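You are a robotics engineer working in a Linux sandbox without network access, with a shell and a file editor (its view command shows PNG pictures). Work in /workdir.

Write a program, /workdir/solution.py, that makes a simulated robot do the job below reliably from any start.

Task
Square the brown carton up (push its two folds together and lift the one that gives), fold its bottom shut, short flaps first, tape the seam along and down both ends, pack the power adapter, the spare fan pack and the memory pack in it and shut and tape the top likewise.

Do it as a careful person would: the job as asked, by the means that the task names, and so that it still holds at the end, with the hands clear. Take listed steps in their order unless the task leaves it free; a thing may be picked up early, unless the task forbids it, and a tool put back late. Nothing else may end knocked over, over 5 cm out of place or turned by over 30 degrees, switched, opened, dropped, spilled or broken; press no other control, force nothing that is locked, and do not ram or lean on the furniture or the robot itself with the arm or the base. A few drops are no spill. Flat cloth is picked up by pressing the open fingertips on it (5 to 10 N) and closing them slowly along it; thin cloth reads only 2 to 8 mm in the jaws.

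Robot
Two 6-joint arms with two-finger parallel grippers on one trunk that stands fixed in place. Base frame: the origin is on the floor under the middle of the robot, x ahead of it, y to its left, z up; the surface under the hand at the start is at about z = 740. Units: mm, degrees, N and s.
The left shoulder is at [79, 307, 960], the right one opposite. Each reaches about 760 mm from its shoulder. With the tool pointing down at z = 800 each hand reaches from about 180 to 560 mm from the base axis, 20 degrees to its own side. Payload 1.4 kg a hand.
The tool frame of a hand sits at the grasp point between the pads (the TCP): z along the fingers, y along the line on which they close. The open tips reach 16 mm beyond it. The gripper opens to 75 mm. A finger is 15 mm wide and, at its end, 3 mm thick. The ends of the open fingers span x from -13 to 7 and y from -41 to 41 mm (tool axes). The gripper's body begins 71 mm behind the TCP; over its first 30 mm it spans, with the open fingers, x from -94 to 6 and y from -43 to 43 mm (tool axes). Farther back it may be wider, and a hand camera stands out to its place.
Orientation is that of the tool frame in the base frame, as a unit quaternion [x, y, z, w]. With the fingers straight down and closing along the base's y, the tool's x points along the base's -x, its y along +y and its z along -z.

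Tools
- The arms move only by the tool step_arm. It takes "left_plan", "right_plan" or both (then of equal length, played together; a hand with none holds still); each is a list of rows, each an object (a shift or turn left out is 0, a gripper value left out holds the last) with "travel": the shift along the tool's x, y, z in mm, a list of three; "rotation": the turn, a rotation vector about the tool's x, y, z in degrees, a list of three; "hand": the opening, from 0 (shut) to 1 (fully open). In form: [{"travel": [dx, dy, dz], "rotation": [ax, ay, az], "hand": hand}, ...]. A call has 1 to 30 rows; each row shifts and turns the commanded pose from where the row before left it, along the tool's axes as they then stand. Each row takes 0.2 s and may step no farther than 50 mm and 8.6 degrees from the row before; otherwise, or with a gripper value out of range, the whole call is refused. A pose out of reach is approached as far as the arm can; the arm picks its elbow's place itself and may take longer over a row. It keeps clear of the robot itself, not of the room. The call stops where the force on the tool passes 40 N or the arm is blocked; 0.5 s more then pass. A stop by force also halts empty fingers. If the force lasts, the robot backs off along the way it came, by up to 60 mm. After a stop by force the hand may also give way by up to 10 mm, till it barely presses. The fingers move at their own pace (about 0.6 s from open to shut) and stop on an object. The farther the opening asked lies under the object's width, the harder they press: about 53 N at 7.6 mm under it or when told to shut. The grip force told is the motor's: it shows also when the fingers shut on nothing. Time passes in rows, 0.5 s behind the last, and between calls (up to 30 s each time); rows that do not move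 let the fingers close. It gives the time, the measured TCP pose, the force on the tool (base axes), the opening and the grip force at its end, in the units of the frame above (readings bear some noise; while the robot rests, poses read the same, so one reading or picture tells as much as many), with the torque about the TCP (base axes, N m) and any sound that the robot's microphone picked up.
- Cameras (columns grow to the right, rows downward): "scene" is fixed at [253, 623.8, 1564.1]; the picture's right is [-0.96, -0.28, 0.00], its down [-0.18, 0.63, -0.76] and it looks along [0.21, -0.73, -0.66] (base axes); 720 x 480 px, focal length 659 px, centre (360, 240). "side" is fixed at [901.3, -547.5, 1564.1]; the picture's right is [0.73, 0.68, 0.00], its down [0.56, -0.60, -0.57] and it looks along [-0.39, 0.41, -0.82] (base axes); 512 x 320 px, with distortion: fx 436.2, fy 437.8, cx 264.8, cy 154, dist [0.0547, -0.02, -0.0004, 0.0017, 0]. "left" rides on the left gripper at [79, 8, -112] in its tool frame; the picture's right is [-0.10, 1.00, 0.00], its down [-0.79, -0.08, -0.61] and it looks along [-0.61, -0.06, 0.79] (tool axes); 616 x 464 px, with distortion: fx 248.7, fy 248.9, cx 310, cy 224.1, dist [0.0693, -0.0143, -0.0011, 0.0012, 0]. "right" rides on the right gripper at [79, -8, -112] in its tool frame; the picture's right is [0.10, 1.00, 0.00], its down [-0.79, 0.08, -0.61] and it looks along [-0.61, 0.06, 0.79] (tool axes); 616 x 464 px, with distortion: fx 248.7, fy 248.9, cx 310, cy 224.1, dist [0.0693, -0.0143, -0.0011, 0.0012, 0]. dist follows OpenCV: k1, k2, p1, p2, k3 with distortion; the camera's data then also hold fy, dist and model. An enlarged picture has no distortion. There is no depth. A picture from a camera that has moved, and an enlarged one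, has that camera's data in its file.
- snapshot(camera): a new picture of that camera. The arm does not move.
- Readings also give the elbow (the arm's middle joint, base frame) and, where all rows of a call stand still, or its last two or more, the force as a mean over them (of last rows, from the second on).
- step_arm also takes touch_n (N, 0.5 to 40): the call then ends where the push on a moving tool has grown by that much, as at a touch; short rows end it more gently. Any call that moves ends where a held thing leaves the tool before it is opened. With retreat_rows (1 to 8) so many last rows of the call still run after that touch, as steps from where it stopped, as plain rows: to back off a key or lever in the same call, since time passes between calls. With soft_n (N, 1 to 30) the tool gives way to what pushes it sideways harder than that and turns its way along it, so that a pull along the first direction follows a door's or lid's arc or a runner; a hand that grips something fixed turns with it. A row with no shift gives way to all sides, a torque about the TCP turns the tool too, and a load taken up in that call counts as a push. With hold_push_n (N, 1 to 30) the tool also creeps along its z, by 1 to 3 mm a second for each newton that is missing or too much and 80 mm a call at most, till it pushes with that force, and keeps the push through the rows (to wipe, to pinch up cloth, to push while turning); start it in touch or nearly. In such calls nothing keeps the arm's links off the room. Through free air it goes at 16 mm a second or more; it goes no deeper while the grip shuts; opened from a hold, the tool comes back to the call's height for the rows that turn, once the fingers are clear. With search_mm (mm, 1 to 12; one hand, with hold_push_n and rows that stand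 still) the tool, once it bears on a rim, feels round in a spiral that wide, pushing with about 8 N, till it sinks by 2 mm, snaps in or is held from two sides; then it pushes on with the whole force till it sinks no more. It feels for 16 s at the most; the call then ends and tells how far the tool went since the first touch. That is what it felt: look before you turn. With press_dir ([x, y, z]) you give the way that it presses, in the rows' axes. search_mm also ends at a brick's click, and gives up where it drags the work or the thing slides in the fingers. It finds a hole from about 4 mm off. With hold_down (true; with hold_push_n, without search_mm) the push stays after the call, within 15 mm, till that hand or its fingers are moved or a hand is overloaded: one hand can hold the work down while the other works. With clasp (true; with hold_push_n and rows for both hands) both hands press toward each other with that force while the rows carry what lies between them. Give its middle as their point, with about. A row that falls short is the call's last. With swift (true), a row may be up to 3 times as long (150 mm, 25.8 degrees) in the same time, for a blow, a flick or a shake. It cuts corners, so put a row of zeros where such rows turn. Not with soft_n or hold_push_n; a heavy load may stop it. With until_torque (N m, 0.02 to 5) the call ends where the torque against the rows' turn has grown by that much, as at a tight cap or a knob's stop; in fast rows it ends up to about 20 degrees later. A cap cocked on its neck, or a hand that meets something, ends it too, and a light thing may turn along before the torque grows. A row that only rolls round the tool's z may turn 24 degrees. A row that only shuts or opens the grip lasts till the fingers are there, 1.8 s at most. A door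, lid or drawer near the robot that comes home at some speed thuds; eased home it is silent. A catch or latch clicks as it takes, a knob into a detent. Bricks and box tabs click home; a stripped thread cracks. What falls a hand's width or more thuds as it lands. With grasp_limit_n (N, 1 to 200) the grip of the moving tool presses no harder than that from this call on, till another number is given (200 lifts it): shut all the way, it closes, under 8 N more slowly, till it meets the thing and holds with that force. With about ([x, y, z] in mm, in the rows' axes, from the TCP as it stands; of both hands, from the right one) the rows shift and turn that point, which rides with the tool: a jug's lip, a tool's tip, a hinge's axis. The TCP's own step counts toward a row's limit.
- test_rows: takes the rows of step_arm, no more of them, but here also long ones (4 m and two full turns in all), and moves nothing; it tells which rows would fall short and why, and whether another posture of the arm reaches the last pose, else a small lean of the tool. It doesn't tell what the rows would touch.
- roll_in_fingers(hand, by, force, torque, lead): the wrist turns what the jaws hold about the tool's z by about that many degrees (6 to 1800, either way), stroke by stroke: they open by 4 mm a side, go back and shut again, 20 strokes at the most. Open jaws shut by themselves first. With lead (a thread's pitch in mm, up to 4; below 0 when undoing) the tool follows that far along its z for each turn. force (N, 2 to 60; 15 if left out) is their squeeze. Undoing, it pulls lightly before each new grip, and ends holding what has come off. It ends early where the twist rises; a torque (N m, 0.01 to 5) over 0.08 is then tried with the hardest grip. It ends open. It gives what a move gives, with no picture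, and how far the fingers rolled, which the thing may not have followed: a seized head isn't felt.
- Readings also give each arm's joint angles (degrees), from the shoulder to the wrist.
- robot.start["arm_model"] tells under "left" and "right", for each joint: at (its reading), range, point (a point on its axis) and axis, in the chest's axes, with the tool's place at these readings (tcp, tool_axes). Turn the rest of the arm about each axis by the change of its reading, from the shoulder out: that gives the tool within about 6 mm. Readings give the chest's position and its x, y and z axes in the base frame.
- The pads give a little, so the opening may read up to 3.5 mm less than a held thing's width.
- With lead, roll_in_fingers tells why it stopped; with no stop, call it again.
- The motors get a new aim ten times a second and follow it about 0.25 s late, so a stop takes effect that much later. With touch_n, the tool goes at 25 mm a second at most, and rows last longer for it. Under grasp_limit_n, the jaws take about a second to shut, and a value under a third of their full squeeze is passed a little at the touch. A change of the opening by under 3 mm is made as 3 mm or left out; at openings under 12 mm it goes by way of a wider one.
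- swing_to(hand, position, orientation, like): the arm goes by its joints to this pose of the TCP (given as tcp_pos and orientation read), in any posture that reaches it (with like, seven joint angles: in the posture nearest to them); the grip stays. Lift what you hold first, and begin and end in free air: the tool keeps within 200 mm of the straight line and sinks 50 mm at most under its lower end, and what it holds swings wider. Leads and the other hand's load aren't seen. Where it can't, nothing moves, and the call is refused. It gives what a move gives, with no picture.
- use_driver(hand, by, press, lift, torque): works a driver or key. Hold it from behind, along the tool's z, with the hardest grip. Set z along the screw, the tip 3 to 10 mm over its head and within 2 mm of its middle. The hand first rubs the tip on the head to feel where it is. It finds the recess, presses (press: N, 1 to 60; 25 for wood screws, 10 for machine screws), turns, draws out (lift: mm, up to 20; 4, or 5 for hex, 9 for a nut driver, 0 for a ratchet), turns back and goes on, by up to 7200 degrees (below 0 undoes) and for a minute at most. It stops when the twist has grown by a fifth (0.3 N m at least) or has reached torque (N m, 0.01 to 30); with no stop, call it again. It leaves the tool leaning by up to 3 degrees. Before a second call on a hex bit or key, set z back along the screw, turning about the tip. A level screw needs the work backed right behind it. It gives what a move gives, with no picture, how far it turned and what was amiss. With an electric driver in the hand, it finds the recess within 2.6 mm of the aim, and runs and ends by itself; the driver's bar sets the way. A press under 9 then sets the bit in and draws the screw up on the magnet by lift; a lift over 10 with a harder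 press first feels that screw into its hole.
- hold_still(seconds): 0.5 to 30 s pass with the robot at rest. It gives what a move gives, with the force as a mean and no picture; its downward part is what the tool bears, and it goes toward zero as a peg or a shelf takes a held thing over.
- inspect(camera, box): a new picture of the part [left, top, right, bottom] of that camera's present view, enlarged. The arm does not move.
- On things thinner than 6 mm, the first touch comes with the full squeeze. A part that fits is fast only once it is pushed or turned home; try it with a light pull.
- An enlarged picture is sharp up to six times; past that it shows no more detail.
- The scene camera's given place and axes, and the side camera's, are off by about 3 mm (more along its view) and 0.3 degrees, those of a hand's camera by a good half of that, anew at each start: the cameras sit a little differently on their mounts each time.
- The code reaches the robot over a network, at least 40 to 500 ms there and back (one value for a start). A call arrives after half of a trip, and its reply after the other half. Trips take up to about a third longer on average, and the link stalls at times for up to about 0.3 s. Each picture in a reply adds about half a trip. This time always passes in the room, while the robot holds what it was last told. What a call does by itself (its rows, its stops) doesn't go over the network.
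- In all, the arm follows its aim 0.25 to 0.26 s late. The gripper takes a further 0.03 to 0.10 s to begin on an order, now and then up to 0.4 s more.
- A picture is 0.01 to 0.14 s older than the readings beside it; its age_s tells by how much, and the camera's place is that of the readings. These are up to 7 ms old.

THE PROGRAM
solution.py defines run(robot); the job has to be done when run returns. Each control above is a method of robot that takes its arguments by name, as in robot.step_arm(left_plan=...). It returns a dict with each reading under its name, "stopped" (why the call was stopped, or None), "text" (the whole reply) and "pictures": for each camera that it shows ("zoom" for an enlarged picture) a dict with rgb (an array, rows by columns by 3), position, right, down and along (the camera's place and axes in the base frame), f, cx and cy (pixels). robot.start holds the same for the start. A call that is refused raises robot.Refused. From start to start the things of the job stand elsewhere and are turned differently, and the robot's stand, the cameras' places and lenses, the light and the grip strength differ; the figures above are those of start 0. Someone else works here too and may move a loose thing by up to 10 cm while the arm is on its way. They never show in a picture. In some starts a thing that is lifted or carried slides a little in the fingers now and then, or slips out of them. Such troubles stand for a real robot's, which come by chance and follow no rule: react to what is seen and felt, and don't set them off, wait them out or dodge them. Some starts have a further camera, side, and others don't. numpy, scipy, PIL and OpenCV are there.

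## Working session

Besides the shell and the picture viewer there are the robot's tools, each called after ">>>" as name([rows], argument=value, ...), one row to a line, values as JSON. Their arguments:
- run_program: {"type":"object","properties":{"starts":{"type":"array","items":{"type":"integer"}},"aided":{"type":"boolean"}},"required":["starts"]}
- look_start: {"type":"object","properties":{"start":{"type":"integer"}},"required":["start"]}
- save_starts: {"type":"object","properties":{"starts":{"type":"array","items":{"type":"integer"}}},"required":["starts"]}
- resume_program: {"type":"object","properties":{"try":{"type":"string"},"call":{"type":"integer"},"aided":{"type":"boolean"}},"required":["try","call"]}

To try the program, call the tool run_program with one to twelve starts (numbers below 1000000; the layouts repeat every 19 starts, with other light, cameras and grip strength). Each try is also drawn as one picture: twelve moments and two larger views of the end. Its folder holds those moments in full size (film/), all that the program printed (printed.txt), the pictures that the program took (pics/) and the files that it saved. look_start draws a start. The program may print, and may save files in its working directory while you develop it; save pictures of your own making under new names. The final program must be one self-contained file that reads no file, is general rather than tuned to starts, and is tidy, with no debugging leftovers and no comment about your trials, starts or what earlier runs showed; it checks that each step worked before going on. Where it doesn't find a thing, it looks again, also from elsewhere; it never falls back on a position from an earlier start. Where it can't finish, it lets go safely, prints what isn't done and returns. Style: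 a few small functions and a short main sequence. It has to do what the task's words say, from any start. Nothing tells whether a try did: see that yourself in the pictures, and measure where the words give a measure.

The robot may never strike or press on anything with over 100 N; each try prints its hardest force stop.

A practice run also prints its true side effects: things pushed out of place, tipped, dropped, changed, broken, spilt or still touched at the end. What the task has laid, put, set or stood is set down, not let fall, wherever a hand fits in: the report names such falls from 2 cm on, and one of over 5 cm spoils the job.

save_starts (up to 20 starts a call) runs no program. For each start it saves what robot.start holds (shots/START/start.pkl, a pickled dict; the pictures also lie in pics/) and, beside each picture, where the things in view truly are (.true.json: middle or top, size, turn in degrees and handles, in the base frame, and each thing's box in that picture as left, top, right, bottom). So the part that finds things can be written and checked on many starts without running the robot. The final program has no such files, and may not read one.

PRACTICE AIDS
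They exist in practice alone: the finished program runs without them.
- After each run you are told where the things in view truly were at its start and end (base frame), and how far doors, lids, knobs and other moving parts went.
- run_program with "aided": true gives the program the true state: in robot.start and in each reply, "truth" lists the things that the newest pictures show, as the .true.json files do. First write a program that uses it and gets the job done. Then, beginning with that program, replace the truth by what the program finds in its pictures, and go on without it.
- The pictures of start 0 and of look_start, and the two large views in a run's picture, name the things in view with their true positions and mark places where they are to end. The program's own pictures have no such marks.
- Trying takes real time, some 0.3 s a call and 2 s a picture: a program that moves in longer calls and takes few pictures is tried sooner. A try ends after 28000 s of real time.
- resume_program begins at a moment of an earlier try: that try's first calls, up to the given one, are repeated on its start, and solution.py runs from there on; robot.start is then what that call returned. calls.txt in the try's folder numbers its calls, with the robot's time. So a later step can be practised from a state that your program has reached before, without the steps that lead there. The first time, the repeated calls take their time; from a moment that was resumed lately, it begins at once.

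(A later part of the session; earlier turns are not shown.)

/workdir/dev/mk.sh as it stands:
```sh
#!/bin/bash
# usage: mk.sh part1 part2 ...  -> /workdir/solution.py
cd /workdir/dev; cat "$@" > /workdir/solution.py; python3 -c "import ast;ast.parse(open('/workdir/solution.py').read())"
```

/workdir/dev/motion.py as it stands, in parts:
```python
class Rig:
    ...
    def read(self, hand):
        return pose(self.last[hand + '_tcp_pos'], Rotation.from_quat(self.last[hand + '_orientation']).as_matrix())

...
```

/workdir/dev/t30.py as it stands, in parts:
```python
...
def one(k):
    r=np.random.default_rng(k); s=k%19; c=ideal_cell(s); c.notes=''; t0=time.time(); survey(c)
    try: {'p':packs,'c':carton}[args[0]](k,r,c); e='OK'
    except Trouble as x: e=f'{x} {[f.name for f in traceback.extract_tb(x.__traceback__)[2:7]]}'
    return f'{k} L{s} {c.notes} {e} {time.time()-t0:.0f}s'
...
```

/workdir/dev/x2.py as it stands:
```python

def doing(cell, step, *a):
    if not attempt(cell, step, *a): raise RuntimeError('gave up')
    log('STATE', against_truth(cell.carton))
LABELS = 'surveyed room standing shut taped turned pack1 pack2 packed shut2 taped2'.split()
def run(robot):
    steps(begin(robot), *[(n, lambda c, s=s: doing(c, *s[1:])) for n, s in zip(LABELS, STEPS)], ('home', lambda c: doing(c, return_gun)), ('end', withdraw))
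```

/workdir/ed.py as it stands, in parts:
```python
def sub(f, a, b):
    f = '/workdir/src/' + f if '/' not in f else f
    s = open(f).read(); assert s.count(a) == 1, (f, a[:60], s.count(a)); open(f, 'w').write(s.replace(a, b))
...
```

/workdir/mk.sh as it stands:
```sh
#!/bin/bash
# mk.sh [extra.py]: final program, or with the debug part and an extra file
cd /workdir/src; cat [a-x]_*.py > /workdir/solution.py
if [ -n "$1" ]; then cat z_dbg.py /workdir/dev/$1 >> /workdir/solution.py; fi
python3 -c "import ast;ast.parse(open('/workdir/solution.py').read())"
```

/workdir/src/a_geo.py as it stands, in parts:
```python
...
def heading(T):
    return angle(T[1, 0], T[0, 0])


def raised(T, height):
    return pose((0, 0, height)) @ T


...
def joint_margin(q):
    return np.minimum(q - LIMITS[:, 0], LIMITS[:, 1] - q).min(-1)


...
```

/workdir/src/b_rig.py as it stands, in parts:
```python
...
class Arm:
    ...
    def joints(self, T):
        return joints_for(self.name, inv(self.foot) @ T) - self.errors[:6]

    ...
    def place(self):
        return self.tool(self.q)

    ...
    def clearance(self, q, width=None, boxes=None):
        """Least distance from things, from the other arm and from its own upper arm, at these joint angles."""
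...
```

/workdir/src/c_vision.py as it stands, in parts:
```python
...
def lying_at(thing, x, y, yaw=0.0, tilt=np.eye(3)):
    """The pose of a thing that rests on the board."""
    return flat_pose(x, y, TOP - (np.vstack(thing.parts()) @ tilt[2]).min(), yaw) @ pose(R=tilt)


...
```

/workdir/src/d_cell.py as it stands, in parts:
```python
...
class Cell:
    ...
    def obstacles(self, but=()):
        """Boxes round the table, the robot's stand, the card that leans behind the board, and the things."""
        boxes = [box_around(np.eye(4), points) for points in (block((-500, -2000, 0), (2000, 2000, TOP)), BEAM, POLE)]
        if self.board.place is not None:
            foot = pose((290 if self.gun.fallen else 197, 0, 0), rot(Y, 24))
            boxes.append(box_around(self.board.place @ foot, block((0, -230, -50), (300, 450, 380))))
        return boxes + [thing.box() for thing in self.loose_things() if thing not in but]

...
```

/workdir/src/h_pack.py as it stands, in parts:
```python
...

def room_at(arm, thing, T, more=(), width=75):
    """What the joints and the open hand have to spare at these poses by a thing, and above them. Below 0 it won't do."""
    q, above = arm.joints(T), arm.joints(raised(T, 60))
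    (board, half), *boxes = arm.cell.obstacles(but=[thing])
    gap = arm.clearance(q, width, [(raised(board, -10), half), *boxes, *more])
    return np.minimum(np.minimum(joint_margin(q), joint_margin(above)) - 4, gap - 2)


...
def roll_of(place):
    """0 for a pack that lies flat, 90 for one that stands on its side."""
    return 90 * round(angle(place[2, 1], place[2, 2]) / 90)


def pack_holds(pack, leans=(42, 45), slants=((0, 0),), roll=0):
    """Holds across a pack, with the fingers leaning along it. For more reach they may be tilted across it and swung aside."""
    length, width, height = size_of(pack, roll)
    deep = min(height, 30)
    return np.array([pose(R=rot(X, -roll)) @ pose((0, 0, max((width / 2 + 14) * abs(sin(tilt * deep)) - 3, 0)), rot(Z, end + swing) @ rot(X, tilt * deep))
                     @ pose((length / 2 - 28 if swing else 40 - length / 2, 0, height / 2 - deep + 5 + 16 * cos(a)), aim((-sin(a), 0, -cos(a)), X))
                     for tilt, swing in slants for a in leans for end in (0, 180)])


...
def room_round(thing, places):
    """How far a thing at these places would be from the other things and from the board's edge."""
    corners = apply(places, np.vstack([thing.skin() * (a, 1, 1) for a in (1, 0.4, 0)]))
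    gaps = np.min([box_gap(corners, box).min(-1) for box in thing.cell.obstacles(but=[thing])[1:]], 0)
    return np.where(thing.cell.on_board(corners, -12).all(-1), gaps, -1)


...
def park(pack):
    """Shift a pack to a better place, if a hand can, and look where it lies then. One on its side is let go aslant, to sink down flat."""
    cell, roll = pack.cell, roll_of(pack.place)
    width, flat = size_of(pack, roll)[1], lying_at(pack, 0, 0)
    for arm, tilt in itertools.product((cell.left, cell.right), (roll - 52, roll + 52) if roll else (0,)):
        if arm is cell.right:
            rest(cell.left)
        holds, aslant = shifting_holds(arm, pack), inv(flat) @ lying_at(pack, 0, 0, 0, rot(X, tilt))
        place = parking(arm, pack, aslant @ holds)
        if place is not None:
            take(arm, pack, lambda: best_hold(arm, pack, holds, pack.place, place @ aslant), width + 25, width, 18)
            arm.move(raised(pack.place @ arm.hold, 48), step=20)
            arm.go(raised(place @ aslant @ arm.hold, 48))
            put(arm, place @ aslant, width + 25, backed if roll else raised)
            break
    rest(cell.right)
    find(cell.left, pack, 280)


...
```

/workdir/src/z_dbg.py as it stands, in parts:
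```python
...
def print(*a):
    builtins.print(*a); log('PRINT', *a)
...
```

```bash
cd /workdir && cat > dev/t31.py <<'EOF'
import sys
src=open('/workdir/dev/t30.py').read().split("if __name__")[0]
exec(src)
_pk=parking
def parking(arm,pack,holds):
    r=_pk(arm,pack,holds); cell,here=pack.cell,pack.place
    if roll_of(here):
        x, y, turn = (a.ravel() for a in np.meshgrid(np.arange(-150, 151, 25), np.arange(60, 411, 25), np.arange(-90, 91, 15)))
        places = lying_at(pack, x + cell.board.place[0, 3], y + cell.board.place[1, 3], heading(here) + turn)
        gaps=room_round(pack,places); jm=joint_margin(arm.joints(places[:, None] @ holds))
        ok=np.argwhere((gaps>15)[:,None]&(jm>8))[::7][:200]
        if len(ok):
            T=places[ok[:,0]]@holds[ok[:,1]]; q=arm.joints(T)
            (board, half), *boxes = cell.obstacles(but=[pack])
            print('  ',arm.name,len(ok),'above %.0f'%joint_margin(arm.joints(raised(T,60))).max(),'board75 %.0f'%arm.clearance(q,75,[(raised(board,-10),half)]).max(),'board50 %.0f'%arm.clearance(q,50,[(raised(board,-10),half)]).max(),'boxes %.0f'%arm.clearance(q,75,boxes).max(), r is not None)
        else: print('  ',arm.name,'none')
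    return r
for k in args[2:]: print(one(int(k)))
EOF
OMP_NUM_THREADS=1 python3 dev/t31.py p = 52 55 33 2>&1 | uniq | head -40
```

```text
   left 200 above 63 board75 0 board50 10 boxes 66 False
   left 200 above 65 board75 0 board50 10 boxes 37 False
   right 200 above 66 board75 -1 board50 8 boxes 34 False
   right 200 above 66 board75 -1 board50 8 boxes 22 False
   left 200 above 63 board75 0 board50 10 boxes 66 False
   left 200 above 65 board75 0 board50 10 boxes 37 False
   right 200 above 66 board75 -1 board50 8 boxes 34 False
   right 200 above 66 board75 -1 board50 8 boxes 22 False
   left 200 above 63 board75 0 board50 10 boxes 66 False
   left 200 above 65 board75 0 board50 10 boxes 37 False
   right 200 above 66 board75 -1 board50 8 boxes 34 False
   right 200 above 66 board75 -1 board50 8 boxes 22 False
52 L14 mem 505,91 y9 r90 in carton 96,-186 gap 64 the memory pack lies where it cannot be gripped ['pack_in', 'stow', 'take', 'take', 'approach'] 23s
   left 200 above 66 board75 -2 board50 8 boxes 45 False
   left 200 above 61 board75 0 board50 10 boxes 58 False
   right 200 above 62 board75 0 board50 10 boxes 17 False
   right 158 above 51 board75 0 board50 10 boxes 46 False
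   left 200 above 66 board75 -2 board50 8 boxes 45 False
   left 200 above 61 board75 0 board50 10 boxes 58 False
   right 200 above 62 board75 0 board50 10 boxes 17 False
   right 158 above 51 board75 0 board50 10 boxes 46 False
   left 200 above 66 board75 -2 board50 8 boxes 45 False
   left 200 above 61 board75 0 board50 10 boxes 58 False
   right 200 above 62 board75 0 board50 10 boxes 17 False
   right 158 above 51 board75 0 board50 10 boxes 46 False
55 L17 mem 373,108 y136 r90 in carton 222,-127 gap 75 the memory pack lies where it cannot be gripped ['pack_in', 'stow', 'take', 'take', 'approach'] 20s
   left none
   left 75 above 57 board75 -6 board50 5 boxes 34 False
   right none
   left none
   left 75 above 57 board75 -6 board50 5 boxes 34 False
   right none
   left none
   left 75 above 57 board75 -6 board50 5 boxes 34 False
   right none
33 L14 pow 565,-7 y-156 r90 in carton -9,-161 gap 26 the power adapter lies where it cannot be gripped ['pack_in', 'stow', 'take', 'take', 'approach'] 15s
```

```bash
cd /workdir && python3 - <<'EOF'
exec(open('ed.py').read())
sub('h_pack.py','''def room_at(arm, thing, T, more=(), width=75):''','''def room_at(arm, thing, T, more=(), width=None):''')
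sub('h_pack.py','''    gap = arm.clearance(q, width, [''','''    gap = arm.clearance(q, width or (55 if roll_of(thing.place) else 75), [''')
sub('h_pack.py','''    deep = min(height, 30)
''','''    deep = 24 if roll else height
''')
sub('h_pack.py','(roll - 52, roll + 52)','(roll - 48, roll + 48)')
EOF
cat ed.py; ./mk.sh x2.py; OMP_NUM_THREADS=1 python3 dev/t30.py p = 17 29 33 37 52 55 60; cat /tmp/t30c.txt | tail -24
```

```text
def sub(f, a, b):
    f = '/workdir/src/' + f if '/' not in f else f
    s = open(f).read(); assert s.count(a) == 1, (f, a[:60], s.count(a)); open(f, 'w').write(s.replace(a, b))
def func(f, name, text, indent=''):
    """Replace a whole def."""
    import re
    f = '/workdir/src/' + f
    L = open(f).read().split('\n')
    i = [k for k, l in enumerate(L) if l.startswith(f'{indent}def {name}(')]; assert len(i) == 1, (name, i); i = i[0]
    j = i + 1
    while j < len(L) and (L[j] == '' or L[j].startswith(indent + ' ')): j += 1
    while L[j - 1] == '': j -= 1
    L[i:j] = text.strip('\n').split('\n') if text.strip() else []
    open(f, 'w').write(re.sub(r'\n{4,}', '\n\n\n', '\n'.join(L)))
17 L17 mem 358,91 y148 r90 in carton 202,-84 gap 42 [l 360,105 r42] OK 12s
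29 L10 fan 312,51 y75 r90 in carton 196,-35 gap 49 [l 335,80 r42] OK 23s
33 L14 pow 565,-7 y-156 r90 in carton -9,-161 gap 26 the power adapter lies where it cannot be gripped ['pack_in', 'stow', 'take', 'take', 'approach'] 21s
37 L18 mem 539,92 y12 r90 in carton 92,-222 gap 65 [l 535,80 r42] OK 14s
52 L14 mem 505,91 y9 r90 in carton 96,-186 gap 64 [l 510,105 r42] OK 21s
55 L17 mem 373,108 y136 r90 in carton 222,-127 gap 75 [l 360,105 r42] OK 13s
60 L3 mem 534,103 y-87 r90 in carton 79,-227 gap 110 [l 531,111 r42] a hand cannot reach its aim ['pack_in', 'park', 'put', 'put', 'move'] 14s
13 L13 floored1 stray [ 30. -74. -12.] OK 18s
14 L14 floored0 stray [-23. -76.  18.] OK 20s
15 L15 floored1 stray [-45.  66. -23.] OK 15s
16 L16 floored1 stray [28. 19. -2.] OK 20s
17 L17 floored1 stray [-75. -28.  -7.] OK 15s
18 L18 floored1 stray [-7. 33. -6.] OK 9s
19 L0 floored1 stray [-5. 34. -6.] OK 12s
20 L1 floored1 stray [25. 24.  0.] OK 9s
21 L2 floored0 stray [-20. -77. -21.] OK 15s
22 L3 floored1 stray [29. 18.  2.] OK 18s
23 L4 floored0 stray [ 55.  58. -19.] OK 16s
24 L5 floored0 stray [-30. -15.   0.] OK 18s
25 L6 floored1 stray [ 7. 33. -2.] OK 20s
26 L7 floored1 stray [31. 14.  3.] OK 14s
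27 L8 floored0 stray [58. 55. -9.] OK 18s
28 L9 floored1 stray [  8. -80. -23.] OK 17s
29 L10 floored1 stray [-34.  -4.  -3.] OK 12s
30 L11 floored0 stray [28. 19.  1.] OK 10s
31 L12 floored1 stray [-37. -71.  -1.] OK 10s
32 L13 floored1 stray [-24.  24.  -2.] OK 14s
33 L14 floored1 stray [ 28. -19.  -3.] OK 28s
34 L15 floored0 stray [ 2. 34.  2.] OK 19s
35 L16 floored0 stray [ 31. -14.   6.] OK 30s
36 L17 floored0 stray [ 27. -21.  -1.] OK 18s
```

```bash
cd /workdir && sleep 30; tail -3 /tmp/t30c.txt; OMP_NUM_THREADS=1 python3 dev/t14.py 2>&1 | cut -c1-200 | tail -22; cat src/z_dbg.py; cat dev/x2.py rep.sh log.sh
```

```text
37 L18 floored0 stray [73. 34. 10.] OK 17s
38 L0 floored0 stray [ 31. -14.  -6.] OK 16s
39 L1 floored1 stray [22. 26. -3.] OK 8s
0 OK 3218 --- lay_tapeR[26,4,99]
1 OK 3043 - lay_tapeR[24,4,99]
2 OK 3093 -- push_foldL[32,0,0] stand_upL[12,3,99] lay_tapeR[23,0,99]
3 OK 3188 --- push_foldL[45,0,0] lay_tapeR[26,4,99]
4 OK 3134 -- push_foldL[46,0,0] lay_tapeR[24,4,99]
5 OK 3172 --- push_foldL[46,0,0] lay_tapeR[25,4,99]
6 OK 3298 --- lay_tapeR[24,4,99]
7 OK 3009 - stand_upL[13,4,99] lay_tapeR[24,4,99]
8 OK 3280 ---- lay_tapeR[24,4,99]
9 OK 3302 --- fold_shorR[11,64,-23] crease_leR[11,49,-24] fold_longR[13,51,-19] lay_tapeR[31,2,99] tip_overR[11,69,-20]
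10 OK 3242 --- lay_tapeR[24,4,99]
11 OK 3172 -- lay_tapeR[24,4,99]
12 OK 3061 - lay_tapeR[24,4,99]
13 OK 3097 -- lay_tapeR[25,4,99]
14 OK 3166 --- crease_leR[11,49,-20] lay_tapeR[27,4,99]
15 OK 3048 - push_foldL[47,0,0] lay_tapeR[24,4,99]
16 OK 3295 ---- fold_shorR[11,65,-22] crease_leR[11,49,-22] fold_longR[12,51,-19] lay_tapeR[31,3,99] tip_overR[11,76,-20]
17 OK 3105 - lay_tapeR[24,4,99]
18 OK 3054 - lay_tapeR[24,4,99]


# ================================================================ DEBUG (not in the final program)
import sys, builtins, glob, pickle, traceback, time
from PIL import Image
np.set_printoptions(precision=1, suppress=True, linewidth=220)
_log = open('log.txt', 'w')
def log(*a):
    builtins.print(*a, file=_log, flush=True)
def print(*a):
    builtins.print(*a); log('PRINT', *a)
NAMES = {'fan pack': 'spare fan pack', 'power adapter': 'power adapter', 'memory pack': 'memory pack', 'tape gun': 'red tape gun', 'board': 'grey work board'}
class Counted:
    def __init__(self, robot, n=0):
        self._r, self.n, self.start, self.Refused = robot, n, robot.start, robot.Refused
    def __getattr__(self, k):
        f = getattr(self._r, k)
        def call(**a):
            self.n += 1
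            r = f(**a)
            x = [l for l in r['text'].split('\n') if l and not l.startswith(('time', 'left_', 'right_', 'chest', 'left j', 'right j', 'taken', 'stops so', 'truth', 'picture', 'scene', 'left:', 'right:'))]
            if x and k == 'step_arm': log('      [%d]' % self.n, ' / '.join(x)[:200])
            return r
        return call
def ints(v): return ','.join('?' if x != x else str(int(round(x))) for x in v)
def truth(cell):
    return {t['name'].replace('brown carton ', ''): t for t in cell.last.get('truth') or []}
def carton_truth(cell):
    T = truth(cell)
    if 'brown carton' not in T: return None
    Zs = [unit(T[k]['axis']) for k in ('left wall', 'right wall', 'back wall') if k in T]
    Xs = [s * unit(T[k]['axis']) for k, s in (('back bottom flap', -1), ('front bottom flap', 1), ('back top flap', 1), ('front top flap', -1)) if k in T]
    ws = [T[k]['now'] for k in ('left wall', 'right wall') if k in T] + [180 - T[k]['now'] for k in ('back wall',) if k in T]
    if not Zs or not Xs: return None
    R = aim(Zs[0], Xs[0]); w = np.mean(ws)
    C = pose(np.array(T['brown carton']['centre']) - 76.7 * R[:, 1] * sin(w) - 75 * R[:, 0] * cos(w), R)
    fl = [T.get(f'{a} {b} flap', {}).get('now', np.nan) for b in ('bottom', 'top') for a in ('left', 'right', 'front', 'back')]
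    if R[2, 2] < -0.5:
        return C @ pose(R=rot(X, 180)), np.array([w - 90] + [fl[k] for k in (4, 5, 7, 6, 0, 1, 3, 2)])
    return C, np.array([90 - w] + fl)
def against_truth(thing):
    cell = thing.cell
    if thing.place is None: return 'unknown'
    if thing is cell.carton:
        t = carton_truth(cell)
        if t is None: return f'at {thing.place[:3, 3]} {thing.values.round()}'
        return f'err {ints(nudge_between(t[0], thing.place)[[0, 1, 2, 5]])} T {ints(t[1][:5])} E {ints(thing.values[:5])}'
    t = truth(cell).get(NAMES[thing.name])
    if t is None: return f'at {thing.place[:3, 3]} y{heading(thing.place):.0f}'
    extra = f" tilt {np.degrees(np.arccos(thing.place[2, 2])):.0f}/{t.get('tilt', 0)} h {ints(apply(thing.place, (-93.5, -18, 0.5)) - t['handles'][0])} g{len(thing.guesses)}" if thing is cell.gun and thing.fallen else ''
    return f"err {ints(thing.place[:3, 3] - t['centre'])} {(heading(thing.place) - t['yaw'] + 45) % 90 - 45:.1f}" + extra
_pics = [0]
def overlay(v, things, text=''):
    im = (v.rgb * (0.6 + 0.4 * v.inside[..., None])).astype(np.uint8).copy()
    for t in things:
        if t.place is None: continue
        parts = [apply(inv(v.place) @ t.place, p) for p in t.parts()]
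        e, s, n = outline(v, parts, t.outlined, 5)
        for p in outline_pixels(v, parts, e, s): cv2.circle(im, (int(round(p[0])), int(round(p[1]))), 1, (255, 0, 255), -1)
    cv2.putText(im, text, (5, im.shape[0] - 8), 0, 0.7, (255, 255, 0), 2)
    return im
def state_of(cell):
    items = {i.name: i for i in [cell.left, cell.right, cell.scene, cell.board, cell.carton, cell.gun] + cell.packs}
    plain = lambda o: {k: v for k, v in o.__dict__.items() if k not in ('cell', 'colours', 'held', 'shape', 'yaws', 'robot', 'arms', 'left', 'right', 'scene', 'board', 'carton', 'gun', 'packs', 'belief')}
    d = dict(items={k: plain(v) for k, v in items.items()}, cell=plain(cell), cov=cell.belief.covariance, spans={k.name: v for k, v in cell.belief.spans.items()},
             held={a.name: a.held and a.held.name for a in cell.arms.values()}, n=cell.robot.n)
    d['cell']['last'] = {k: v for k, v in cell.last.items() if k != 'pictures'}
    return d
def restore(cell, d):
    items = {i.name: i for i in [cell.left, cell.right, cell.scene, cell.board, cell.carton, cell.gun] + cell.packs}
    for k, v in d['items'].items(): items[k].__dict__.update(v)
    cell.__dict__.update(d['cell']); cell.belief.covariance = d['cov']; cell.belief.spans = {items[k]: v for k, v in d['spans'].items()}
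    for k, v in d['held'].items(): cell.arms[k].held = v and items[v]
    cell.robot.n = d['n']; cell.packs = [p for p in cell.packs if p.name in d['items']]
def checkpoint(cell, name):
    pickle.dump(state_of(cell), open(f'cp_{name}.pkl', 'wb')); log('CHECKPOINT', name, cell.robot.n, 't', cell.last['time'])
def begin(robot):
    cell = Cell(Counted(robot)); cell.stage = None
    if robot.start['time'] > 0:
        for f in sorted(glob.glob('/workdir/runs/*/cp_*.pkl'), reverse=True):
            d = pickle.load(open(f, 'rb')); l = d['cell']['last']
            if abs(l['time'] - robot.start['time']) < 3 and all(np.allclose(l[k], robot.start[k], atol=1.5) for k in ('left_tcp_pos', 'right_tcp_pos')):
                restore(cell, d); cell.stage = f.split('cp_')[1][:-4]; log('RESUMED', f); break
        else: raise SystemExit('no checkpoint')
    return cell
def steps(cell, *pairs):
    names = [n for n, _ in pairs]
    try:
        for n, f in pairs[names.index(cell.stage) + 1 if cell.stage else 0:]:
            VERBOSE[0] = n != 'surveyed'; f(cell); checkpoint(cell, n)
    except Exception: log(''.join(l for l in traceback.format_exc().splitlines(True) if l.strip(' ~^\n')))
_see, _update, _prepared = Cell.see, Belief.update, Cell.prepared
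def prepared(self, eye, picture):
    v = _prepared(self, eye, picture); v.picture = picture
    return v
def update(self, view, thing, fit):
    view.fit = fit; _update(self, view, thing, fit)
def see(self, view, thing, *a, **k):
    view.fit = None; before = pickle.dumps(dict(state=state_of(self), picture=view.picture, thing=thing.name, eye=view.eye.name, args=a, options=k))
    ok = _see(self, view, thing, *a, **k); _pics[0] += 1
    log(f'see{_pics[0]} {view.eye.name} {thing.name}', f'{view.fit.share:.2f}/{view.fit.count} d{ok:.1f} {against_truth(thing)}' if ok < 1e9 else 'NO')
    Image.fromarray(overlay(view, [thing], f'{_pics[0]} {thing.name} {ok:.1f}')).save(f's{_pics[0]:03d}.jpg', quality=88)
    if ok > 1e9 or KEEP: open(f's{_pics[0]:03d}.pkl', 'wb').write(before)
    return ok
KEEP = True
Cell.see, Belief.update, Cell.prepared = see, update, prepared
def shot(cell, camera='scene', point=None, half=250):
    r = cell.robot.snapshot(camera=camera); p = r['pictures'][camera]
    if point is not None:
        v = View(cell.scene, p); u, w = v.project(np.array(point, float)); H, W = p['rgb'].shape[:2]
        a = min(half * p['f'] / np.linalg.norm(np.array(point) - p['position']), W / 2); b = a * H / W
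        u, w = np.clip(u, a, W - a), np.clip(w, b, H - b)
        p = cell.robot.inspect(camera=camera, box=[int(u - a), int(w - b), int(u + a), int(w + b)])['pictures']['zoom']
    _pics[0] += 1; Image.fromarray(p['rgb']).save(f's{_pics[0]:03d}.jpg', quality=88); log(f'   shot{_pics[0]}')
VERBOSE = [False]
_play = Cell.play
def play(self, paths, widths, **options):
    try:
        return _play(self, paths, widths, **options)
    finally:
        watch(self, sys._getframe(1).f_code.co_name)
        if VERBOSE[0] and sys._getframe(1).f_code.co_name != 'go':
            t = carton_truth(self); C = t[0] if t else self.carton.place
            o = ''
            for a in paths:
                p = apply(inv(C) @ a.place @ inv(a.hold), ROLLER) if a.held is self.gun else apply(inv(C), a.tip)
                o += f' {a.name[0]} {ints(p)} F{ints(C[:3, :3].T @ a.force)}' + (f' w{a.width:.0f}' if a.width > 1 else '')
            log(f'[{self.robot.n}]' + o, '|', '' if t is None else f'{ints(C[:3, 3])} y{heading(C):.0f} t{np.degrees(np.arccos(min(1, np.abs(C[2, :3]).max()))):.0f} ' + ints(t[1][:5]))
Cell.play = play
_was = {}
def watch(cell, how):
    for name, t in truth(cell).items():
        if name in NAMES.values() or name == 'brown carton':
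            p, held = np.array(t['centre']), any(a.held and NAMES.get(a.held.name, 'brown carton') == name for a in cell.arms.values())
            if name in _was and not held and not _was[name][1] and np.linalg.norm(p - _was[name][0]) > 20 and (name != 'brown carton' or how == 'go' == _was[name][2] ):
                log('MOVED', name, ints(_was[name][0]), '->', ints(p), 'in', how, 'call', _was[name][3], cell.robot.n)
            _was[name] = p, held, how, cell.robot.n
    for a in cell.arms.values():
        if a.held: _was.pop(NAMES.get(a.held.name, 'brown carton'), None)
_check_hold = check_hold
def check_hold(arm):
    h = arm.hold; r = _check_hold(arm); d = h @ inv(arm.hold); log('HOLD', arm.held.name, ints(d[:3, 3]), ints(rotvec(d[:3, :3]))); return r
_Trouble_init = Trouble.__init__
def _ti(self, *a):
    _Trouble_init(self, *a); log('TROUBLE', a[0][:110], '<', ' '.join(f.name for f in traceback.extract_stack()[::-1][1:9] if f.name not in ('play', 'move', 'attempt', 'run', '<lambda>'))[:90])
Trouble.__init__ = _ti

def doing(cell, step, *a):
    if not attempt(cell, step, *a): raise RuntimeError('gave up')
    log('STATE', against_truth(cell.carton))
LABELS = 'surveyed room standing shut taped turned pack1 pack2 packed shut2 taped2'.split()
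def run(robot):
    steps(begin(robot), *[(n, lambda c, s=s: doing(c, *s[1:])) for n, s in zip(LABELS, STEPS)], ('home', lambda c: doing(c, return_gun)), ('end', withdraw))
#!/bin/bash
# rep.sh [run]: short report of all tries of a run
cd /workdir; r=${1:-$(ls runs | tail -1 | cut -d_ -f1)}
for d in runs/${r}_start*; do echo "== ${d#runs/} $(grep CHECKPOINT $d/log.txt | tail -1) | $(grep STATE $d/log.txt | tail -1)"
grep -E "TROUBLE|MOVED|Error|CHECKPOINT" $d/log.txt | awk '/CHECKPOINT/{c=$2;next}{print "   after " c ": " $0}' | cut -c1-190 | uniq -c | head -${N:-5}; done
#!/bin/bash
# log.sh [start]: log of the newest try (of that start)
cd /workdir; cat $(ls -d runs/*start${1:-*} | tail -1)/log.txt
```

>>> run_program(starts=[47,73,74,75,76,77], aided=true)

```text
start 47: the program ran to its end; ended at 1360 s after 561 calls; force stops 0; side effects: none; picture: runs/091_start47/film.png
truly, at the start (base frame, mm): brown carton middle [526.0, -183.0, 750.0], turned -90.0 degrees; power adapter middle [690.0, -16.0, 763.0], turned -9.0 degrees; brown carton inside top [486.0, -183.0, 826.0], turned -90.0 degrees; spare fan pack middle [429.0, -16.0, 761.0], turned -115.0 degrees; memory pack middle [677.0, 125.0, 758.0], turned -95.0 degrees; brown carton front bottom flap middle [442.0, -183.0, 750.0], turned to 0.0 degrees (shut 90.0, open 0.0); brown carton left bottom flap middle [446.0, -148.0, 756.0], turned to 0.0 degrees (shut 90.0, open 0.0); brown carton back bottom flap middle [443.0, -333.0, 759.0], turned to 0.0 degrees (shut 90.0, open 0.0); brown carton right bottom flap middle [447.0, -368.0, 752.0], turned to -0.0 degrees (shut 90.0, open 0.0); brown carton left wall middle [526.0, -148.0, 756.0], turned to 2.0 degrees (shut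 90.0, open 0.0); brown carton back wall middle [526.0, -333.0, 759.0], turned to 178.0 degrees (shut 90.0, open 0.0); grey work board middle [556.0, -258.0, 744.0], turned -90.0 degrees; brown carton right wall middle [526.0, -368.0, 752.0], turned to 2.0 degrees (shut 90.0, open 0.0); brown carton front top flap middle [610.0, -183.0, 750.0], turned to 0.0 degrees (shut 90.0, open 0.0); brown carton left top flap middle [606.0, -148.0, 756.0], turned to 0.0 degrees (shut 90.0, open 0.0); brown carton back top flap middle [610.0, -333.0, 759.0], turned to 0.0 degrees (shut 90.0, open 0.0)
truly, at the end (base frame, mm): brown carton middle [543.0, -33.0, 795.0], turned -47.0 degrees; power adapter middle [489.0, -150.0, 770.0], turned 42.0 degrees; brown carton inside top [486.0, -84.0, 756.0], turned -47.0 degrees; spare fan pack middle [552.0, -110.0, 768.0], turned -137.0 degrees; memory pack middle [541.0, -113.0, 791.0], turned -138.0 degrees; brown carton back wall middle [434.0, -141.0, 795.0], turned to 92.4 degrees (shut 90.0, open 0.0); brown carton back top flap middle [462.0, -115.0, 841.0], turned to 90.2 degrees (shut 90.0, open 0.0); brown carton right top flap middle [537.0, -142.0, 837.0], turned to 89.9 degrees (shut 90.0, open 0.0); grey work board middle [557.0, -259.0, 744.0], turned -90.0 degrees; red tape gun middle [550.0, -571.0, 777.0], turned 5.0 degrees; brown carton right wall middle [564.0, -169.0, 795.0], turned to 87.6 degrees (shut 90.0, open 0.0); brown carton back bottom flap middle [462.0, -115.0, 750.0], turned to 90.0 degrees (shut 90.0, open 0.0); brown carton left top flap middle [440.0, -31.0, 836.0], turned to 91.4 degrees (shut 90.0, open 0.0); brown carton front top flap middle [515.0, -58.0, 841.0], turned to 90.3 degrees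 (shut 90.0, open 0.0)
truly, parts that move: brown carton front bottom flap turns from 90 (shut) to 0 (open) degrees: 0 at the start, 0 to 90.4 on the way, 90 at the end; brown carton left bottom flap turns from 90 (shut) to 0 (open) degrees: 0 at the start, 0 to 167.6 on the way, 89.7 at the end; brown carton back bottom flap turns from 90 (shut) to 0 (open) degrees: 0 at the start, -12.4 to 90.3 on the way, 90 at the end; brown carton right bottom flap turns from 90 (shut) to 0 (open) degrees: -0 at the start, -0 to 101.6 on the way, 89.7 at the end; brown carton left wall turns from 90 (shut) to 0 (open) degrees: 2 at the start, 2 to 135 on the way, 87.6 at the end; brown carton back wall turns from 90 (shut) to 0 (open) degrees: 178 at the start, 45 to 178 on the way, 92.4 at the end; brown carton right wall turns from 90 (shut) to 0 (open) degrees: 2 at the start, 2 to 135 on the way, 87.6 at the end; brown carton front top flap turns from 90 (shut) to 0 (open) degrees: 0 at the start, -7.6 to 90.3 on the way, 90.3 at the end
Trouble: the power adapter lies where it cannot be gripped.

start 73: the program ran to its end; ended at 1285 s after 590 calls; force stops 0; side effects: none; picture: runs/091_start73/film.png
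truly, at the start (base frame, mm): brown carton middle [529.0, -128.0, 750.0], turned -95.0 degrees; power adapter middle [643.0, 33.0, 763.0], turned -86.0 degrees; brown carton inside top [490.0, -125.0, 826.0], turned -95.0 degrees; spare fan pack middle [667.0, 137.0, 761.0], turned 150.0 degrees; memory pack middle [549.0, 171.0, 758.0], turned -50.0 degrees; brown carton front bottom flap middle [445.0, -121.0, 750.0], turned to 0.0 degrees (shut 90.0, open 0.0); brown carton left bottom flap middle [453.0, -86.0, 756.0], turned to 0.0 degrees (shut 90.0, open 0.0); brown carton back bottom flap middle [432.0, -270.0, 759.0], turned to 0.0 degrees (shut 90.0, open 0.0); brown carton right bottom flap middle [432.0, -305.0, 752.0], turned to -0.0 degrees (shut 90.0, open 0.0); brown carton left wall middle [532.0, -93.0, 756.0], turned to 2.0 degrees (shut 90.0, open 0.0); brown carton back wall middle [515.0, -278.0, 759.0], turned to 178.0 degrees (shut 90.0, open 0.0); brown carton right wall middle [512.0, -313.0, 752.0], turned to 2.0 degrees (shut 90.0, open 0.0); grey work board middle [554.0, -230.0, 744.0], turned -89.0 degrees; brown carton left top flap middle [612.0, -101.0, 756.0], turned to 0.0 degrees (shut 90.0, open 0.0); brown carton front top flap middle [612.0, -136.0, 750.0], turned to 0.0 degrees (shut 90.0, open 0.0); brown carton back top flap middle [599.0, -285.0, 759.0], turned to 0.0 degrees (shut 90.0, open 0.0)
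truly, at the end (base frame, mm): brown carton middle [547.0, -32.0, 795.0], turned -48.0 degrees; power adapter middle [495.0, -150.0, 770.0], turned -135.0 degrees; brown carton inside top [490.0, -84.0, 756.0], turned -48.0 degrees; spare fan pack middle [558.0, -102.0, 768.0], turned 43.0 degrees; memory pack middle [552.0, -113.0, 791.0], turned 42.0 degrees; brown carton back wall middle [437.0, -139.0, 795.0], turned to 92.1 degrees (shut 90.0, open 0.0); brown carton back top flap middle [465.0, -113.0, 841.0], turned to 90.2 degrees (shut 90.0, open 0.0); red tape gun middle [551.0, -544.0, 777.0], turned 6.0 degrees; brown carton right top flap middle [541.0, -141.0, 837.0], turned to 89.9 degrees (shut 90.0, open 0.0); grey work board middle [555.0, -231.0, 744.0], turned -89.0 degrees; brown carton right wall middle [567.0, -169.0, 795.0], turned to 87.9 degrees (shut 90.0, open 0.0); brown carton back bottom flap middle [465.0, -113.0, 750.0], turned to 90.0 degrees (shut 90.0, open 0.0); brown carton left top flap middle [444.0, -30.0, 836.0], turned to 91.9 degrees (shut 90.0, open 0.0); brown carton front top flap middle [519.0, -58.0, 841.0], turned to 90.3 degrees (shut 90.0, open 0.0)
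truly, parts that move: brown carton front bottom flap turns from 90 (shut) to 0 (open) degrees: 0 at the start, -3 to 90.4 on the way, 90 at the end; brown carton left bottom flap turns from 90 (shut) to 0 (open) degrees: 0 at the start, 0 to 172 on the way, 90.9 at the end; brown carton back bottom flap turns from 90 (shut) to 0 (open) degrees: 0 at the start, -11.5 to 90.3 on the way, 90 at the end; brown carton right bottom flap turns from 90 (shut) to 0 (open) degrees: -0 at the start, -0 to 98.7 on the way, 89.7 at the end; brown carton left wall turns from 90 (shut) to 0 (open) degrees: 2 at the start, 2 to 135 on the way, 87.9 at the end; brown carton back wall turns from 90 (shut) to 0 (open) degrees: 178 at the start, 45 to 178 on the way, 92.1 at the end; brown carton right wall turns from 90 (shut) to 0 (open) degrees: 2 at the start, 2 to 135 on the way, 87.9 at the end; brown carton left top flap turns from 90 (shut) to 0 (open) degrees: 0 at the start, 0 to 171.9 on the way, 91.9 at the end

start 74: the program ran to its end; ended at 1083 s after 460 calls; force stops 0; side effects: none; picture: runs/091_start74/film.png
truly, at the start (base frame, mm): brown carton middle [380.0, -155.0, 750.0], turned -90.0 degrees; power adapter middle [521.0, 80.0, 763.0], turned 72.0 degrees; brown carton inside top [340.0, -155.0, 826.0], turned -90.0 degrees; spare fan pack middle [333.0, 8.0, 761.0], turned -106.0 degrees; memory pack middle [347.0, 149.0, 758.0], turned 93.0 degrees; brown carton front bottom flap middle [296.0, -155.0, 750.0], turned to 0.0 degrees (shut 90.0, open 0.0); brown carton left bottom flap middle [300.0, -120.0, 756.0], turned to 0.0 degrees (shut 90.0, open 0.0); brown carton back bottom flap middle [296.0, -305.0, 759.0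], turned to 0.0 degrees (shut 90.0, open 0.0); brown carton back wall middle [380.0, -305.0, 759.0], turned to 178.0 degrees (shut 90.0, open 0.0); brown carton left wall middle [380.0, -120.0, 756.0], turned to 2.0 degrees (shut 90.0, open 0.0); grey work board middle [410.0, -230.0, 744.0], turned -90.0 degrees; brown carton right bottom flap middle [300.0, -340.0, 752.0], turned to -0.0 degrees (shut 90.0, open 0.0); brown carton right wall middle [380.0, -340.0, 752.0], turned to 2.0 degrees (shut 90.0, open 0.0); brown carton front top flap middle [464.0, -155.0, 750.0], turned to 0.0 degrees (shut 90.0, open 0.0); brown carton left top flap middle [460.0, -120.0, 756.0], turned to 0.0 degrees (shut 90.0, open 0.0); brown carton back top flap middle [464.0, -305.0, 759.0], turned to 0.0 degrees (shut 90.0, open 0.0)
truly, at the end (base frame, mm): brown carton middle [484.0, -62.0, 795.0], turned -47.0 degrees; power adapter middle [429.0, -173.0, 770.0], turned 44.0 degrees; brown carton inside top [428.0, -114.0, 756.0], turned -47.0 degrees; spare fan pack middle [493.0, -130.0, 768.0], turned -136.0 degrees; memory pack middle [482.0, -135.0, 791.0], turned 44.0 degrees; red tape gun middle [401.0, -540.0, 777.0], turned 6.0 degrees; brown carton back wall middle [371.0, -167.0, 795.0], turned to 90.1 degrees (shut 90.0, open 0.0); brown carton back top flap middle [399.0, -141.0, 841.0], turned to 90.2 degrees (shut 90.0, open 0.0); grey work board middle [411.0, -231.0, 744.0], turned -90.0 degrees; brown carton right top flap middle [478.0, -168.0, 837.0], turned to 89.9 degrees (shut 90.0, open 0.0); brown carton right wall middle [504.0, -197.0, 795.0], turned to 89.9 degrees (shut 90.0, open 0.0); brown carton back bottom flap middle [399.0, -141.0, 750.0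], turned to 90.0 degrees (shut 90.0, open 0.0); brown carton front top flap middle [456.0, -88.0, 841.0], turned to 90.3 degrees (shut 90.0, open 0.0); brown carton left top flap middle [378.0, -60.0, 834.0], turned to 94.5 degrees (shut 90.0, open 0.0); brown carton left wall middle [352.0, -32.0, 795.0], turned to 89.9 degrees (shut 90.0, open 0.0); brown carton left bottom flap middle [378.0, -60.0, 754.0], turned to 89.8 degrees (shut 90.0, open 0.0)
truly, parts that move: brown carton front bottom flap turns from 90 (shut) to 0 (open) degrees: 0 at the start, -4.7 to 90.6 on the way, 90 at the end; brown carton left bottom flap turns from 90 (shut) to 0 (open) degrees: 0 at the start, 0 to 172 on the way, 89.8 at the end; brown carton back bottom flap turns from 90 (shut) to 0 (open) degrees: 0 at the start, -13.4 to 90.3 on the way, 90 at the end; brown carton back wall turns from 90 (shut) to 0 (open) degrees: 178 at the start, 45 to 178 on the way, 90.1 at the end; brown carton left wall turns from 90 (shut) to 0 (open) degrees: 2 at the start, 2 to 135 on the way, 89.9 at the end; brown carton right bottom flap turns from 90 (shut) to 0 (open) degrees: -0 at the start, -0 to 98.9 on the way, 89.7 at the end; brown carton right wall turns from 90 (shut) to 0 (open) degrees: 2 at the start, 2 to 135 on the way, 89.9 at the end; brown carton front top flap turns from 90 (shut) to 0 (open) degrees: 0 at the start, -7.9 to 90.3 on the way, 90.3 at the end

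start 75: the program ran to its end; ended at 1250 s after 539 calls; force stops 0; side effects: none; picture: runs/091_start75/film.png
truly, at the start (base frame, mm): brown carton middle [430.0, -105.0, 750.0], turned -90.0 degrees; power adapter middle [605.0, 129.0, 763.0], turned -88.0 degrees; brown carton inside top [390.0, -105.0, 826.0], turned -90.0 degrees; spare fan pack middle [354.0, 84.0, 761.0], turned -59.0 degrees; memory pack middle [545.0, 238.0, 758.0], turned -17.0 degrees; brown carton back bottom flap middle [346.0, -255.0, 759.0], turned to 0.0 degrees (shut 90.0, open 0.0); brown carton front bottom flap middle [346.0, -105.0, 750.0], turned to 0.0 degrees (shut 90.0, open 0.0); brown carton back wall middle [430.0, -255.0, 759.0], turned to 178.0 degrees (shut 90.0, open 0.0); brown carton right bottom flap middle [350.0, -290.0, 752.0], turned to -0.0 degrees (shut 90.0, open 0.0); brown carton left bottom flap middle [350.0, -70.0, 756.0], turned to 0.0 degrees (shut 90.0, open 0.0); grey work board middle [460.0, -180.0, 744.0], turned -90.0 degrees; brown carton right wall middle [430.0, -290.0, 752.0], turned to 2.0 degrees (shut 90.0, open 0.0); brown carton left wall middle [430.0, -70.0, 756.0], turned to 2.0 degrees (shut 90.0, open 0.0); brown carton back top flap middle [514.0, -255.0, 759.0], turned to 0.0 degrees (shut 90.0, open 0.0); brown carton front top flap middle [514.0, -105.0, 750.0], turned to 0.0 degrees (shut 90.0, open 0.0); brown carton right top flap middle [510.0, -290.0, 752.0], turned to -0.0 degrees (shut 90.0, open 0.0)
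truly, at the end (base frame, mm): brown carton middle [486.0, -74.0, 795.0], turned -46.0 degrees; power adapter middle [434.0, -196.0, 770.0], turned -135.0 degrees; brown carton inside top [430.0, -127.0, 756.0], turned -46.0 degrees; spare fan pack middle [494.0, -146.0, 768.0], turned -135.0 degrees; memory pack middle [486.0, -156.0, 791.0], turned -136.0 degrees; red tape gun middle [456.0, -494.0, 777.0], turned 5.0 degrees; brown carton back wall middle [375.0, -180.0, 795.0], turned to 90.3 degrees (shut 90.0, open 0.0); brown carton back top flap middle [403.0, -154.0, 841.0], turned to 90.2 degrees (shut 90.0, open 0.0); brown carton right top flap middle [481.0, -180.0, 837.0], turned to 89.9 degrees (shut 90.0, open 0.0); brown carton right wall middle [508.0, -208.0, 795.0], turned to 89.7 degrees (shut 90.0, open 0.0); brown carton back bottom flap middle [403.0, -154.0, 750.0], turned to 90.0 degrees (shut 90.0, open 0.0); grey work board middle [461.0, -181.0, 744.0], turned -90.0 degrees; brown carton left top flap middle [380.0, -74.0, 835.0], turned to 93.3 degrees (shut 90.0, open 0.0); brown carton front top flap middle [458.0, -100.0, 841.0], turned to 90.3 degrees (shut 90.0, open 0.0); brown carton left wall middle [353.0, -46.0, 795.0], turned to 89.7 degrees (shut 90.0, open 0.0); brown carton left bottom flap middle [380.0, -74.0, 754.0], turned to 90.2 degrees (shut 90.0, open 0.0)
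truly, parts that move: brown carton back bottom flap turns from 90 (shut) to 0 (open) degrees: 0 at the start, -12.6 to 90.3 on the way, 90 at the end; brown carton front bottom flap turns from 90 (shut) to 0 (open) degrees: 0 at the start, -3.2 to 90.5 on the way, 90 at the end; brown carton back wall turns from 90 (shut) to 0 (open) degrees: 178 at the start, 45 to 178 on the way, 90.3 at the end; brown carton right bottom flap turns from 90 (shut) to 0 (open) degrees: -0 at the start, -0 to 99.3 on the way, 89.7 at the end; brown carton left bottom flap turns from 90 (shut) to 0 (open) degrees: 0 at the start, 0 to 172 on the way, 90.2 at the end; brown carton right wall turns from 90 (shut) to 0 (open) degrees: 2 at the start, 2 to 135 on the way, 89.7 at the end; brown carton left wall turns from 90 (shut) to 0 (open) degrees: 2 at the start, 2 to 135 on the way, 89.7 at the end; brown carton back top flap turns from 90 (shut) to 0 (open) degrees: 0 at the start, 0 to 90.6 on the way, 90.2 at the end
Trouble: the tape gun slipped out of the right hand.
Trouble: the fan pack slipped out of the left hand.

start 76: the program ran to its end; ended at 1120 s after 520 calls; force stops 0; side effects: none; picture: runs/091_start76/film.png
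truly, at the start (base frame, mm): brown carton middle [474.0, -205.0, 750.0], turned -90.0 degrees; power adapter middle [619.0, -30.0, 763.0], turned -39.0 degrees; brown carton inside top [434.0, -205.0, 826.0], turned -90.0 degrees; spare fan pack middle [492.0, 3.0, 761.0], turned -49.0 degrees; memory pack middle [507.0, 146.0, 758.0], turned -27.0 degrees; brown carton front bottom flap middle [390.0, -205.0, 750.0], turned to 0.0 degrees (shut 90.0, open 0.0); brown carton left bottom flap middle [394.0, -170.0, 756.0], turned to 0.0 degrees (shut 90.0, open 0.0); brown carton back bottom flap middle [391.0, -355.0, 759.0], turned to 0.0 degrees (shut 90.0, open 0.0); brown carton left wall middle [474.0, -170.0, 756.0], turned to 2.0 degrees (shut 90.0, open 0.0); brown carton back wall middle [474.0, -355.0, 759.0], turned to 178.0 degrees (shut 90.0, open 0.0); grey work board middle [504.0, -280.0, 744.0], turned -90.0 degrees; brown carton left top flap middle [554.0, -170.0, 756.0], turned to 0.0 degrees (shut 90.0, open 0.0); brown carton front top flap middle [558.0, -205.0, 750.0], turned to 0.0 degrees (shut 90.0, open 0.0); brown carton back top flap middle [558.0, -355.0, 759.0], turned to 0.0 degrees (shut 90.0, open 0.0); red tape gun middle [501.0, -589.0, 777.0], turned 6.0 degrees
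truly, at the end (base frame, mm): brown carton middle [495.0, -60.0, 795.0], turned -47.0 degrees; power adapter middle [441.0, -177.0, 770.0], turned -137.0 degrees; brown carton inside top [438.0, -112.0, 756.0], turned -47.0 degrees; spare fan pack middle [500.0, -128.0, 768.0], turned -138.0 degrees; brown carton back wall middle [383.0, -165.0, 795.0], turned to 90.6 degrees (shut 90.0, open 0.0); brown carton back top flap middle [411.0, -139.0, 841.0], turned to 90.3 degrees (shut 90.0, open 0.0); brown carton right top flap middle [488.0, -167.0, 837.0], turned to 90.0 degrees (shut 90.0, open 0.0); grey work board middle [505.0, -281.0, 744.0], turned -90.0 degrees; brown carton right wall middle [514.0, -195.0, 795.0], turned to 89.4 degrees (shut 90.0, open 0.0); red tape gun middle [499.0, -594.0, 777.0], turned 6.0 degrees; brown carton back bottom flap middle [411.0, -139.0, 750.0], turned to 90.0 degrees (shut 90.0, open 0.0); brown carton left top flap middle [389.0, -58.0, 837.0], turned to 90.2 degrees (shut 90.0, open 0.0); brown carton front top flap middle [467.0, -86.0, 841.0], turned to 90.3 degrees (shut 90.0, open 0.0); brown carton left wall middle [363.0, -30.0, 795.0], turned to 89.4 degrees (shut 90.0, open 0.0); brown carton left bottom flap middle [389.0, -58.0, 755.0], turned to 91.3 degrees (shut 90.0, open 0.0); brown carton front bottom flap middle [467.0, -86.0, 750.0], turned to 90.0 degrees (shut 90.0, open 0.0)
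truly, parts that move: brown carton front bottom flap turns from 90 (shut) to 0 (open) degrees: 0 at the start, -3 to 90.7 on the way, 90 at the end; brown carton left bottom flap turns from 90 (shut) to 0 (open) degrees: 0 at the start, 0 to 172 on the way, 91.3 at the end; brown carton back bottom flap turns from 90 (shut) to 0 (open) degrees: 0 at the start, -13.4 to 90.3 on the way, 90 at the end; brown carton left wall turns from 90 (shut) to 0 (open) degrees: 2 at the start, 2 to 135 on the way, 89.4 at the end; brown carton back wall turns from 90 (shut) to 0 (open) degrees: 178 at the start, 45 to 178 on the way, 90.6 at the end; brown carton left top flap turns from 90 (shut) to 0 (open) degrees: 0 at the start, 0 to 171.9 on the way, 90.2 at the end; brown carton front top flap turns from 90 (shut) to 0 (open) degrees: 0 at the start, -10.2 to 90.3 on the way, 90.3 at the end; brown carton back top flap turns from 90 (shut) to 0 (open) degrees: 0 at the start, -0.3 to 90.3 on the way, 90.3 at the end

start 77: the program ran to its end; ended at 1114 s after 485 calls; force stops 0; side effects: none; picture: runs/091_start77/film.png
truly, at the start (base frame, mm): brown carton middle [430.0, -105.0, 750.0], turned -90.0 degrees; power adapter middle [510.0, 75.0, 763.0], turned 26.0 degrees; brown carton inside top [390.0, -105.0, 826.0], turned -90.0 degrees; spare fan pack middle [349.0, 150.0, 761.0], turned 178.0 degrees; memory pack middle [450.0, 245.0, 758.0], turned 96.0 degrees; brown carton front bottom flap middle [346.0, -105.0, 750.0], turned to 0.0 degrees (shut 90.0, open 0.0); brown carton left bottom flap middle [350.0, -70.0, 756.0], turned to 0.0 degrees (shut 90.0, open 0.0); brown carton back bottom flap middle [346.0, -255.0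, 759.0], turned to 0.0 degrees (shut 90.0, open 0.0); brown carton left wall middle [430.0, -70.0, 756.0], turned to 2.0 degrees (shut 90.0, open 0.0); brown carton right bottom flap middle [350.0, -290.0, 752.0], turned to -0.0 degrees (shut 90.0, open 0.0); brown carton back wall middle [430.0, -255.0, 759.0], turned to 178.0 degrees (shut 90.0, open 0.0); grey work board middle [460.0, -180.0, 744.0], turned -90.0 degrees; brown carton right wall middle [430.0, -290.0, 752.0], turned to 2.0 degrees (shut 90.0, open 0.0); brown carton left top flap middle [510.0, -70.0, 756.0], turned to 0.0 degrees (shut 90.0, open 0.0); brown carton front top flap middle [514.0, -105.0, 750.0], turned to 0.0 degrees (shut 90.0, open 0.0); brown carton back top flap middle [514.0, -255.0, 759.0], turned to 0.0 degrees (shut 90.0, open 0.0)
truly, at the end (base frame, mm): brown carton middle [486.0, -66.0, 795.0], turned -47.0 degrees; power adapter middle [430.0, -181.0, 770.0], turned 44.0 degrees; brown carton inside top [429.0, -118.0, 756.0], turned -47.0 degrees; spare fan pack middle [499.0, -143.0, 768.0], turned -137.0 degrees; memory pack middle [486.0, -145.0, 791.0], turned 43.0 degrees; red tape gun middle [461.0, -496.0, 777.0], turned 6.0 degrees; brown carton back wall middle [375.0, -173.0, 795.0], turned to 91.3 degrees (shut 90.0, open 0.0); brown carton back top flap middle [403.0, -147.0, 841.0], turned to 90.2 degrees (shut 90.0, open 0.0); brown carton right top flap middle [480.0, -174.0, 837.0], turned to 89.9 degrees (shut 90.0, open 0.0); brown carton right wall middle [506.0, -202.0, 795.0], turned to 88.7 degrees (shut 90.0, open 0.0); brown carton back bottom flap middle [403.0, -147.0, 750.0], turned to 90.0 degrees (shut 90.0, open 0.0); grey work board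 middle [461.0, -180.0, 744.0], turned -90.0 degrees; brown carton front top flap middle [458.0, -92.0, 841.0], turned to 90.3 degrees (shut 90.0, open 0.0); brown carton left top flap middle [381.0, -65.0, 834.0], turned to 95.4 degrees (shut 90.0, open 0.0); brown carton left wall middle [354.0, -37.0, 795.0], turned to 88.7 degrees (shut 90.0, open 0.0); brown carton left bottom flap middle [381.0, -65.0, 754.0], turned to 90.8 degrees (shut 90.0, open 0.0)
truly, parts that move: brown carton front bottom flap turns from 90 (shut) to 0 (open) degrees: 0 at the start, -4.9 to 90.5 on the way, 90 at the end; brown carton left bottom flap turns from 90 (shut) to 0 (open) degrees: 0 at the start, 0 to 172 on the way, 90.8 at the end; brown carton back bottom flap turns from 90 (shut) to 0 (open) degrees: 0 at the start, -13.6 to 90.3 on the way, 90 at the end; brown carton left wall turns from 90 (shut) to 0 (open) degrees: 2 at the start, 2 to 135 on the way, 88.7 at the end; brown carton right bottom flap turns from 90 (shut) to 0 (open) degrees: -0 at the start, -0 to 98.3 on the way, 89.7 at the end; brown carton back wall turns from 90 (shut) to 0 (open) degrees: 178 at the start, 45 to 178 on the way, 91.3 at the end; brown carton right wall turns from 90 (shut) to 0 (open) degrees: 2 at the start, 2 to 135 on the way, 88.7 at the end; brown carton left top flap turns from 90 (shut) to 0 (open) degrees: 0 at the start, 0 to 172 on the way, 95.4 at the end
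Trouble: the power adapter slipped out of the left hand.
```

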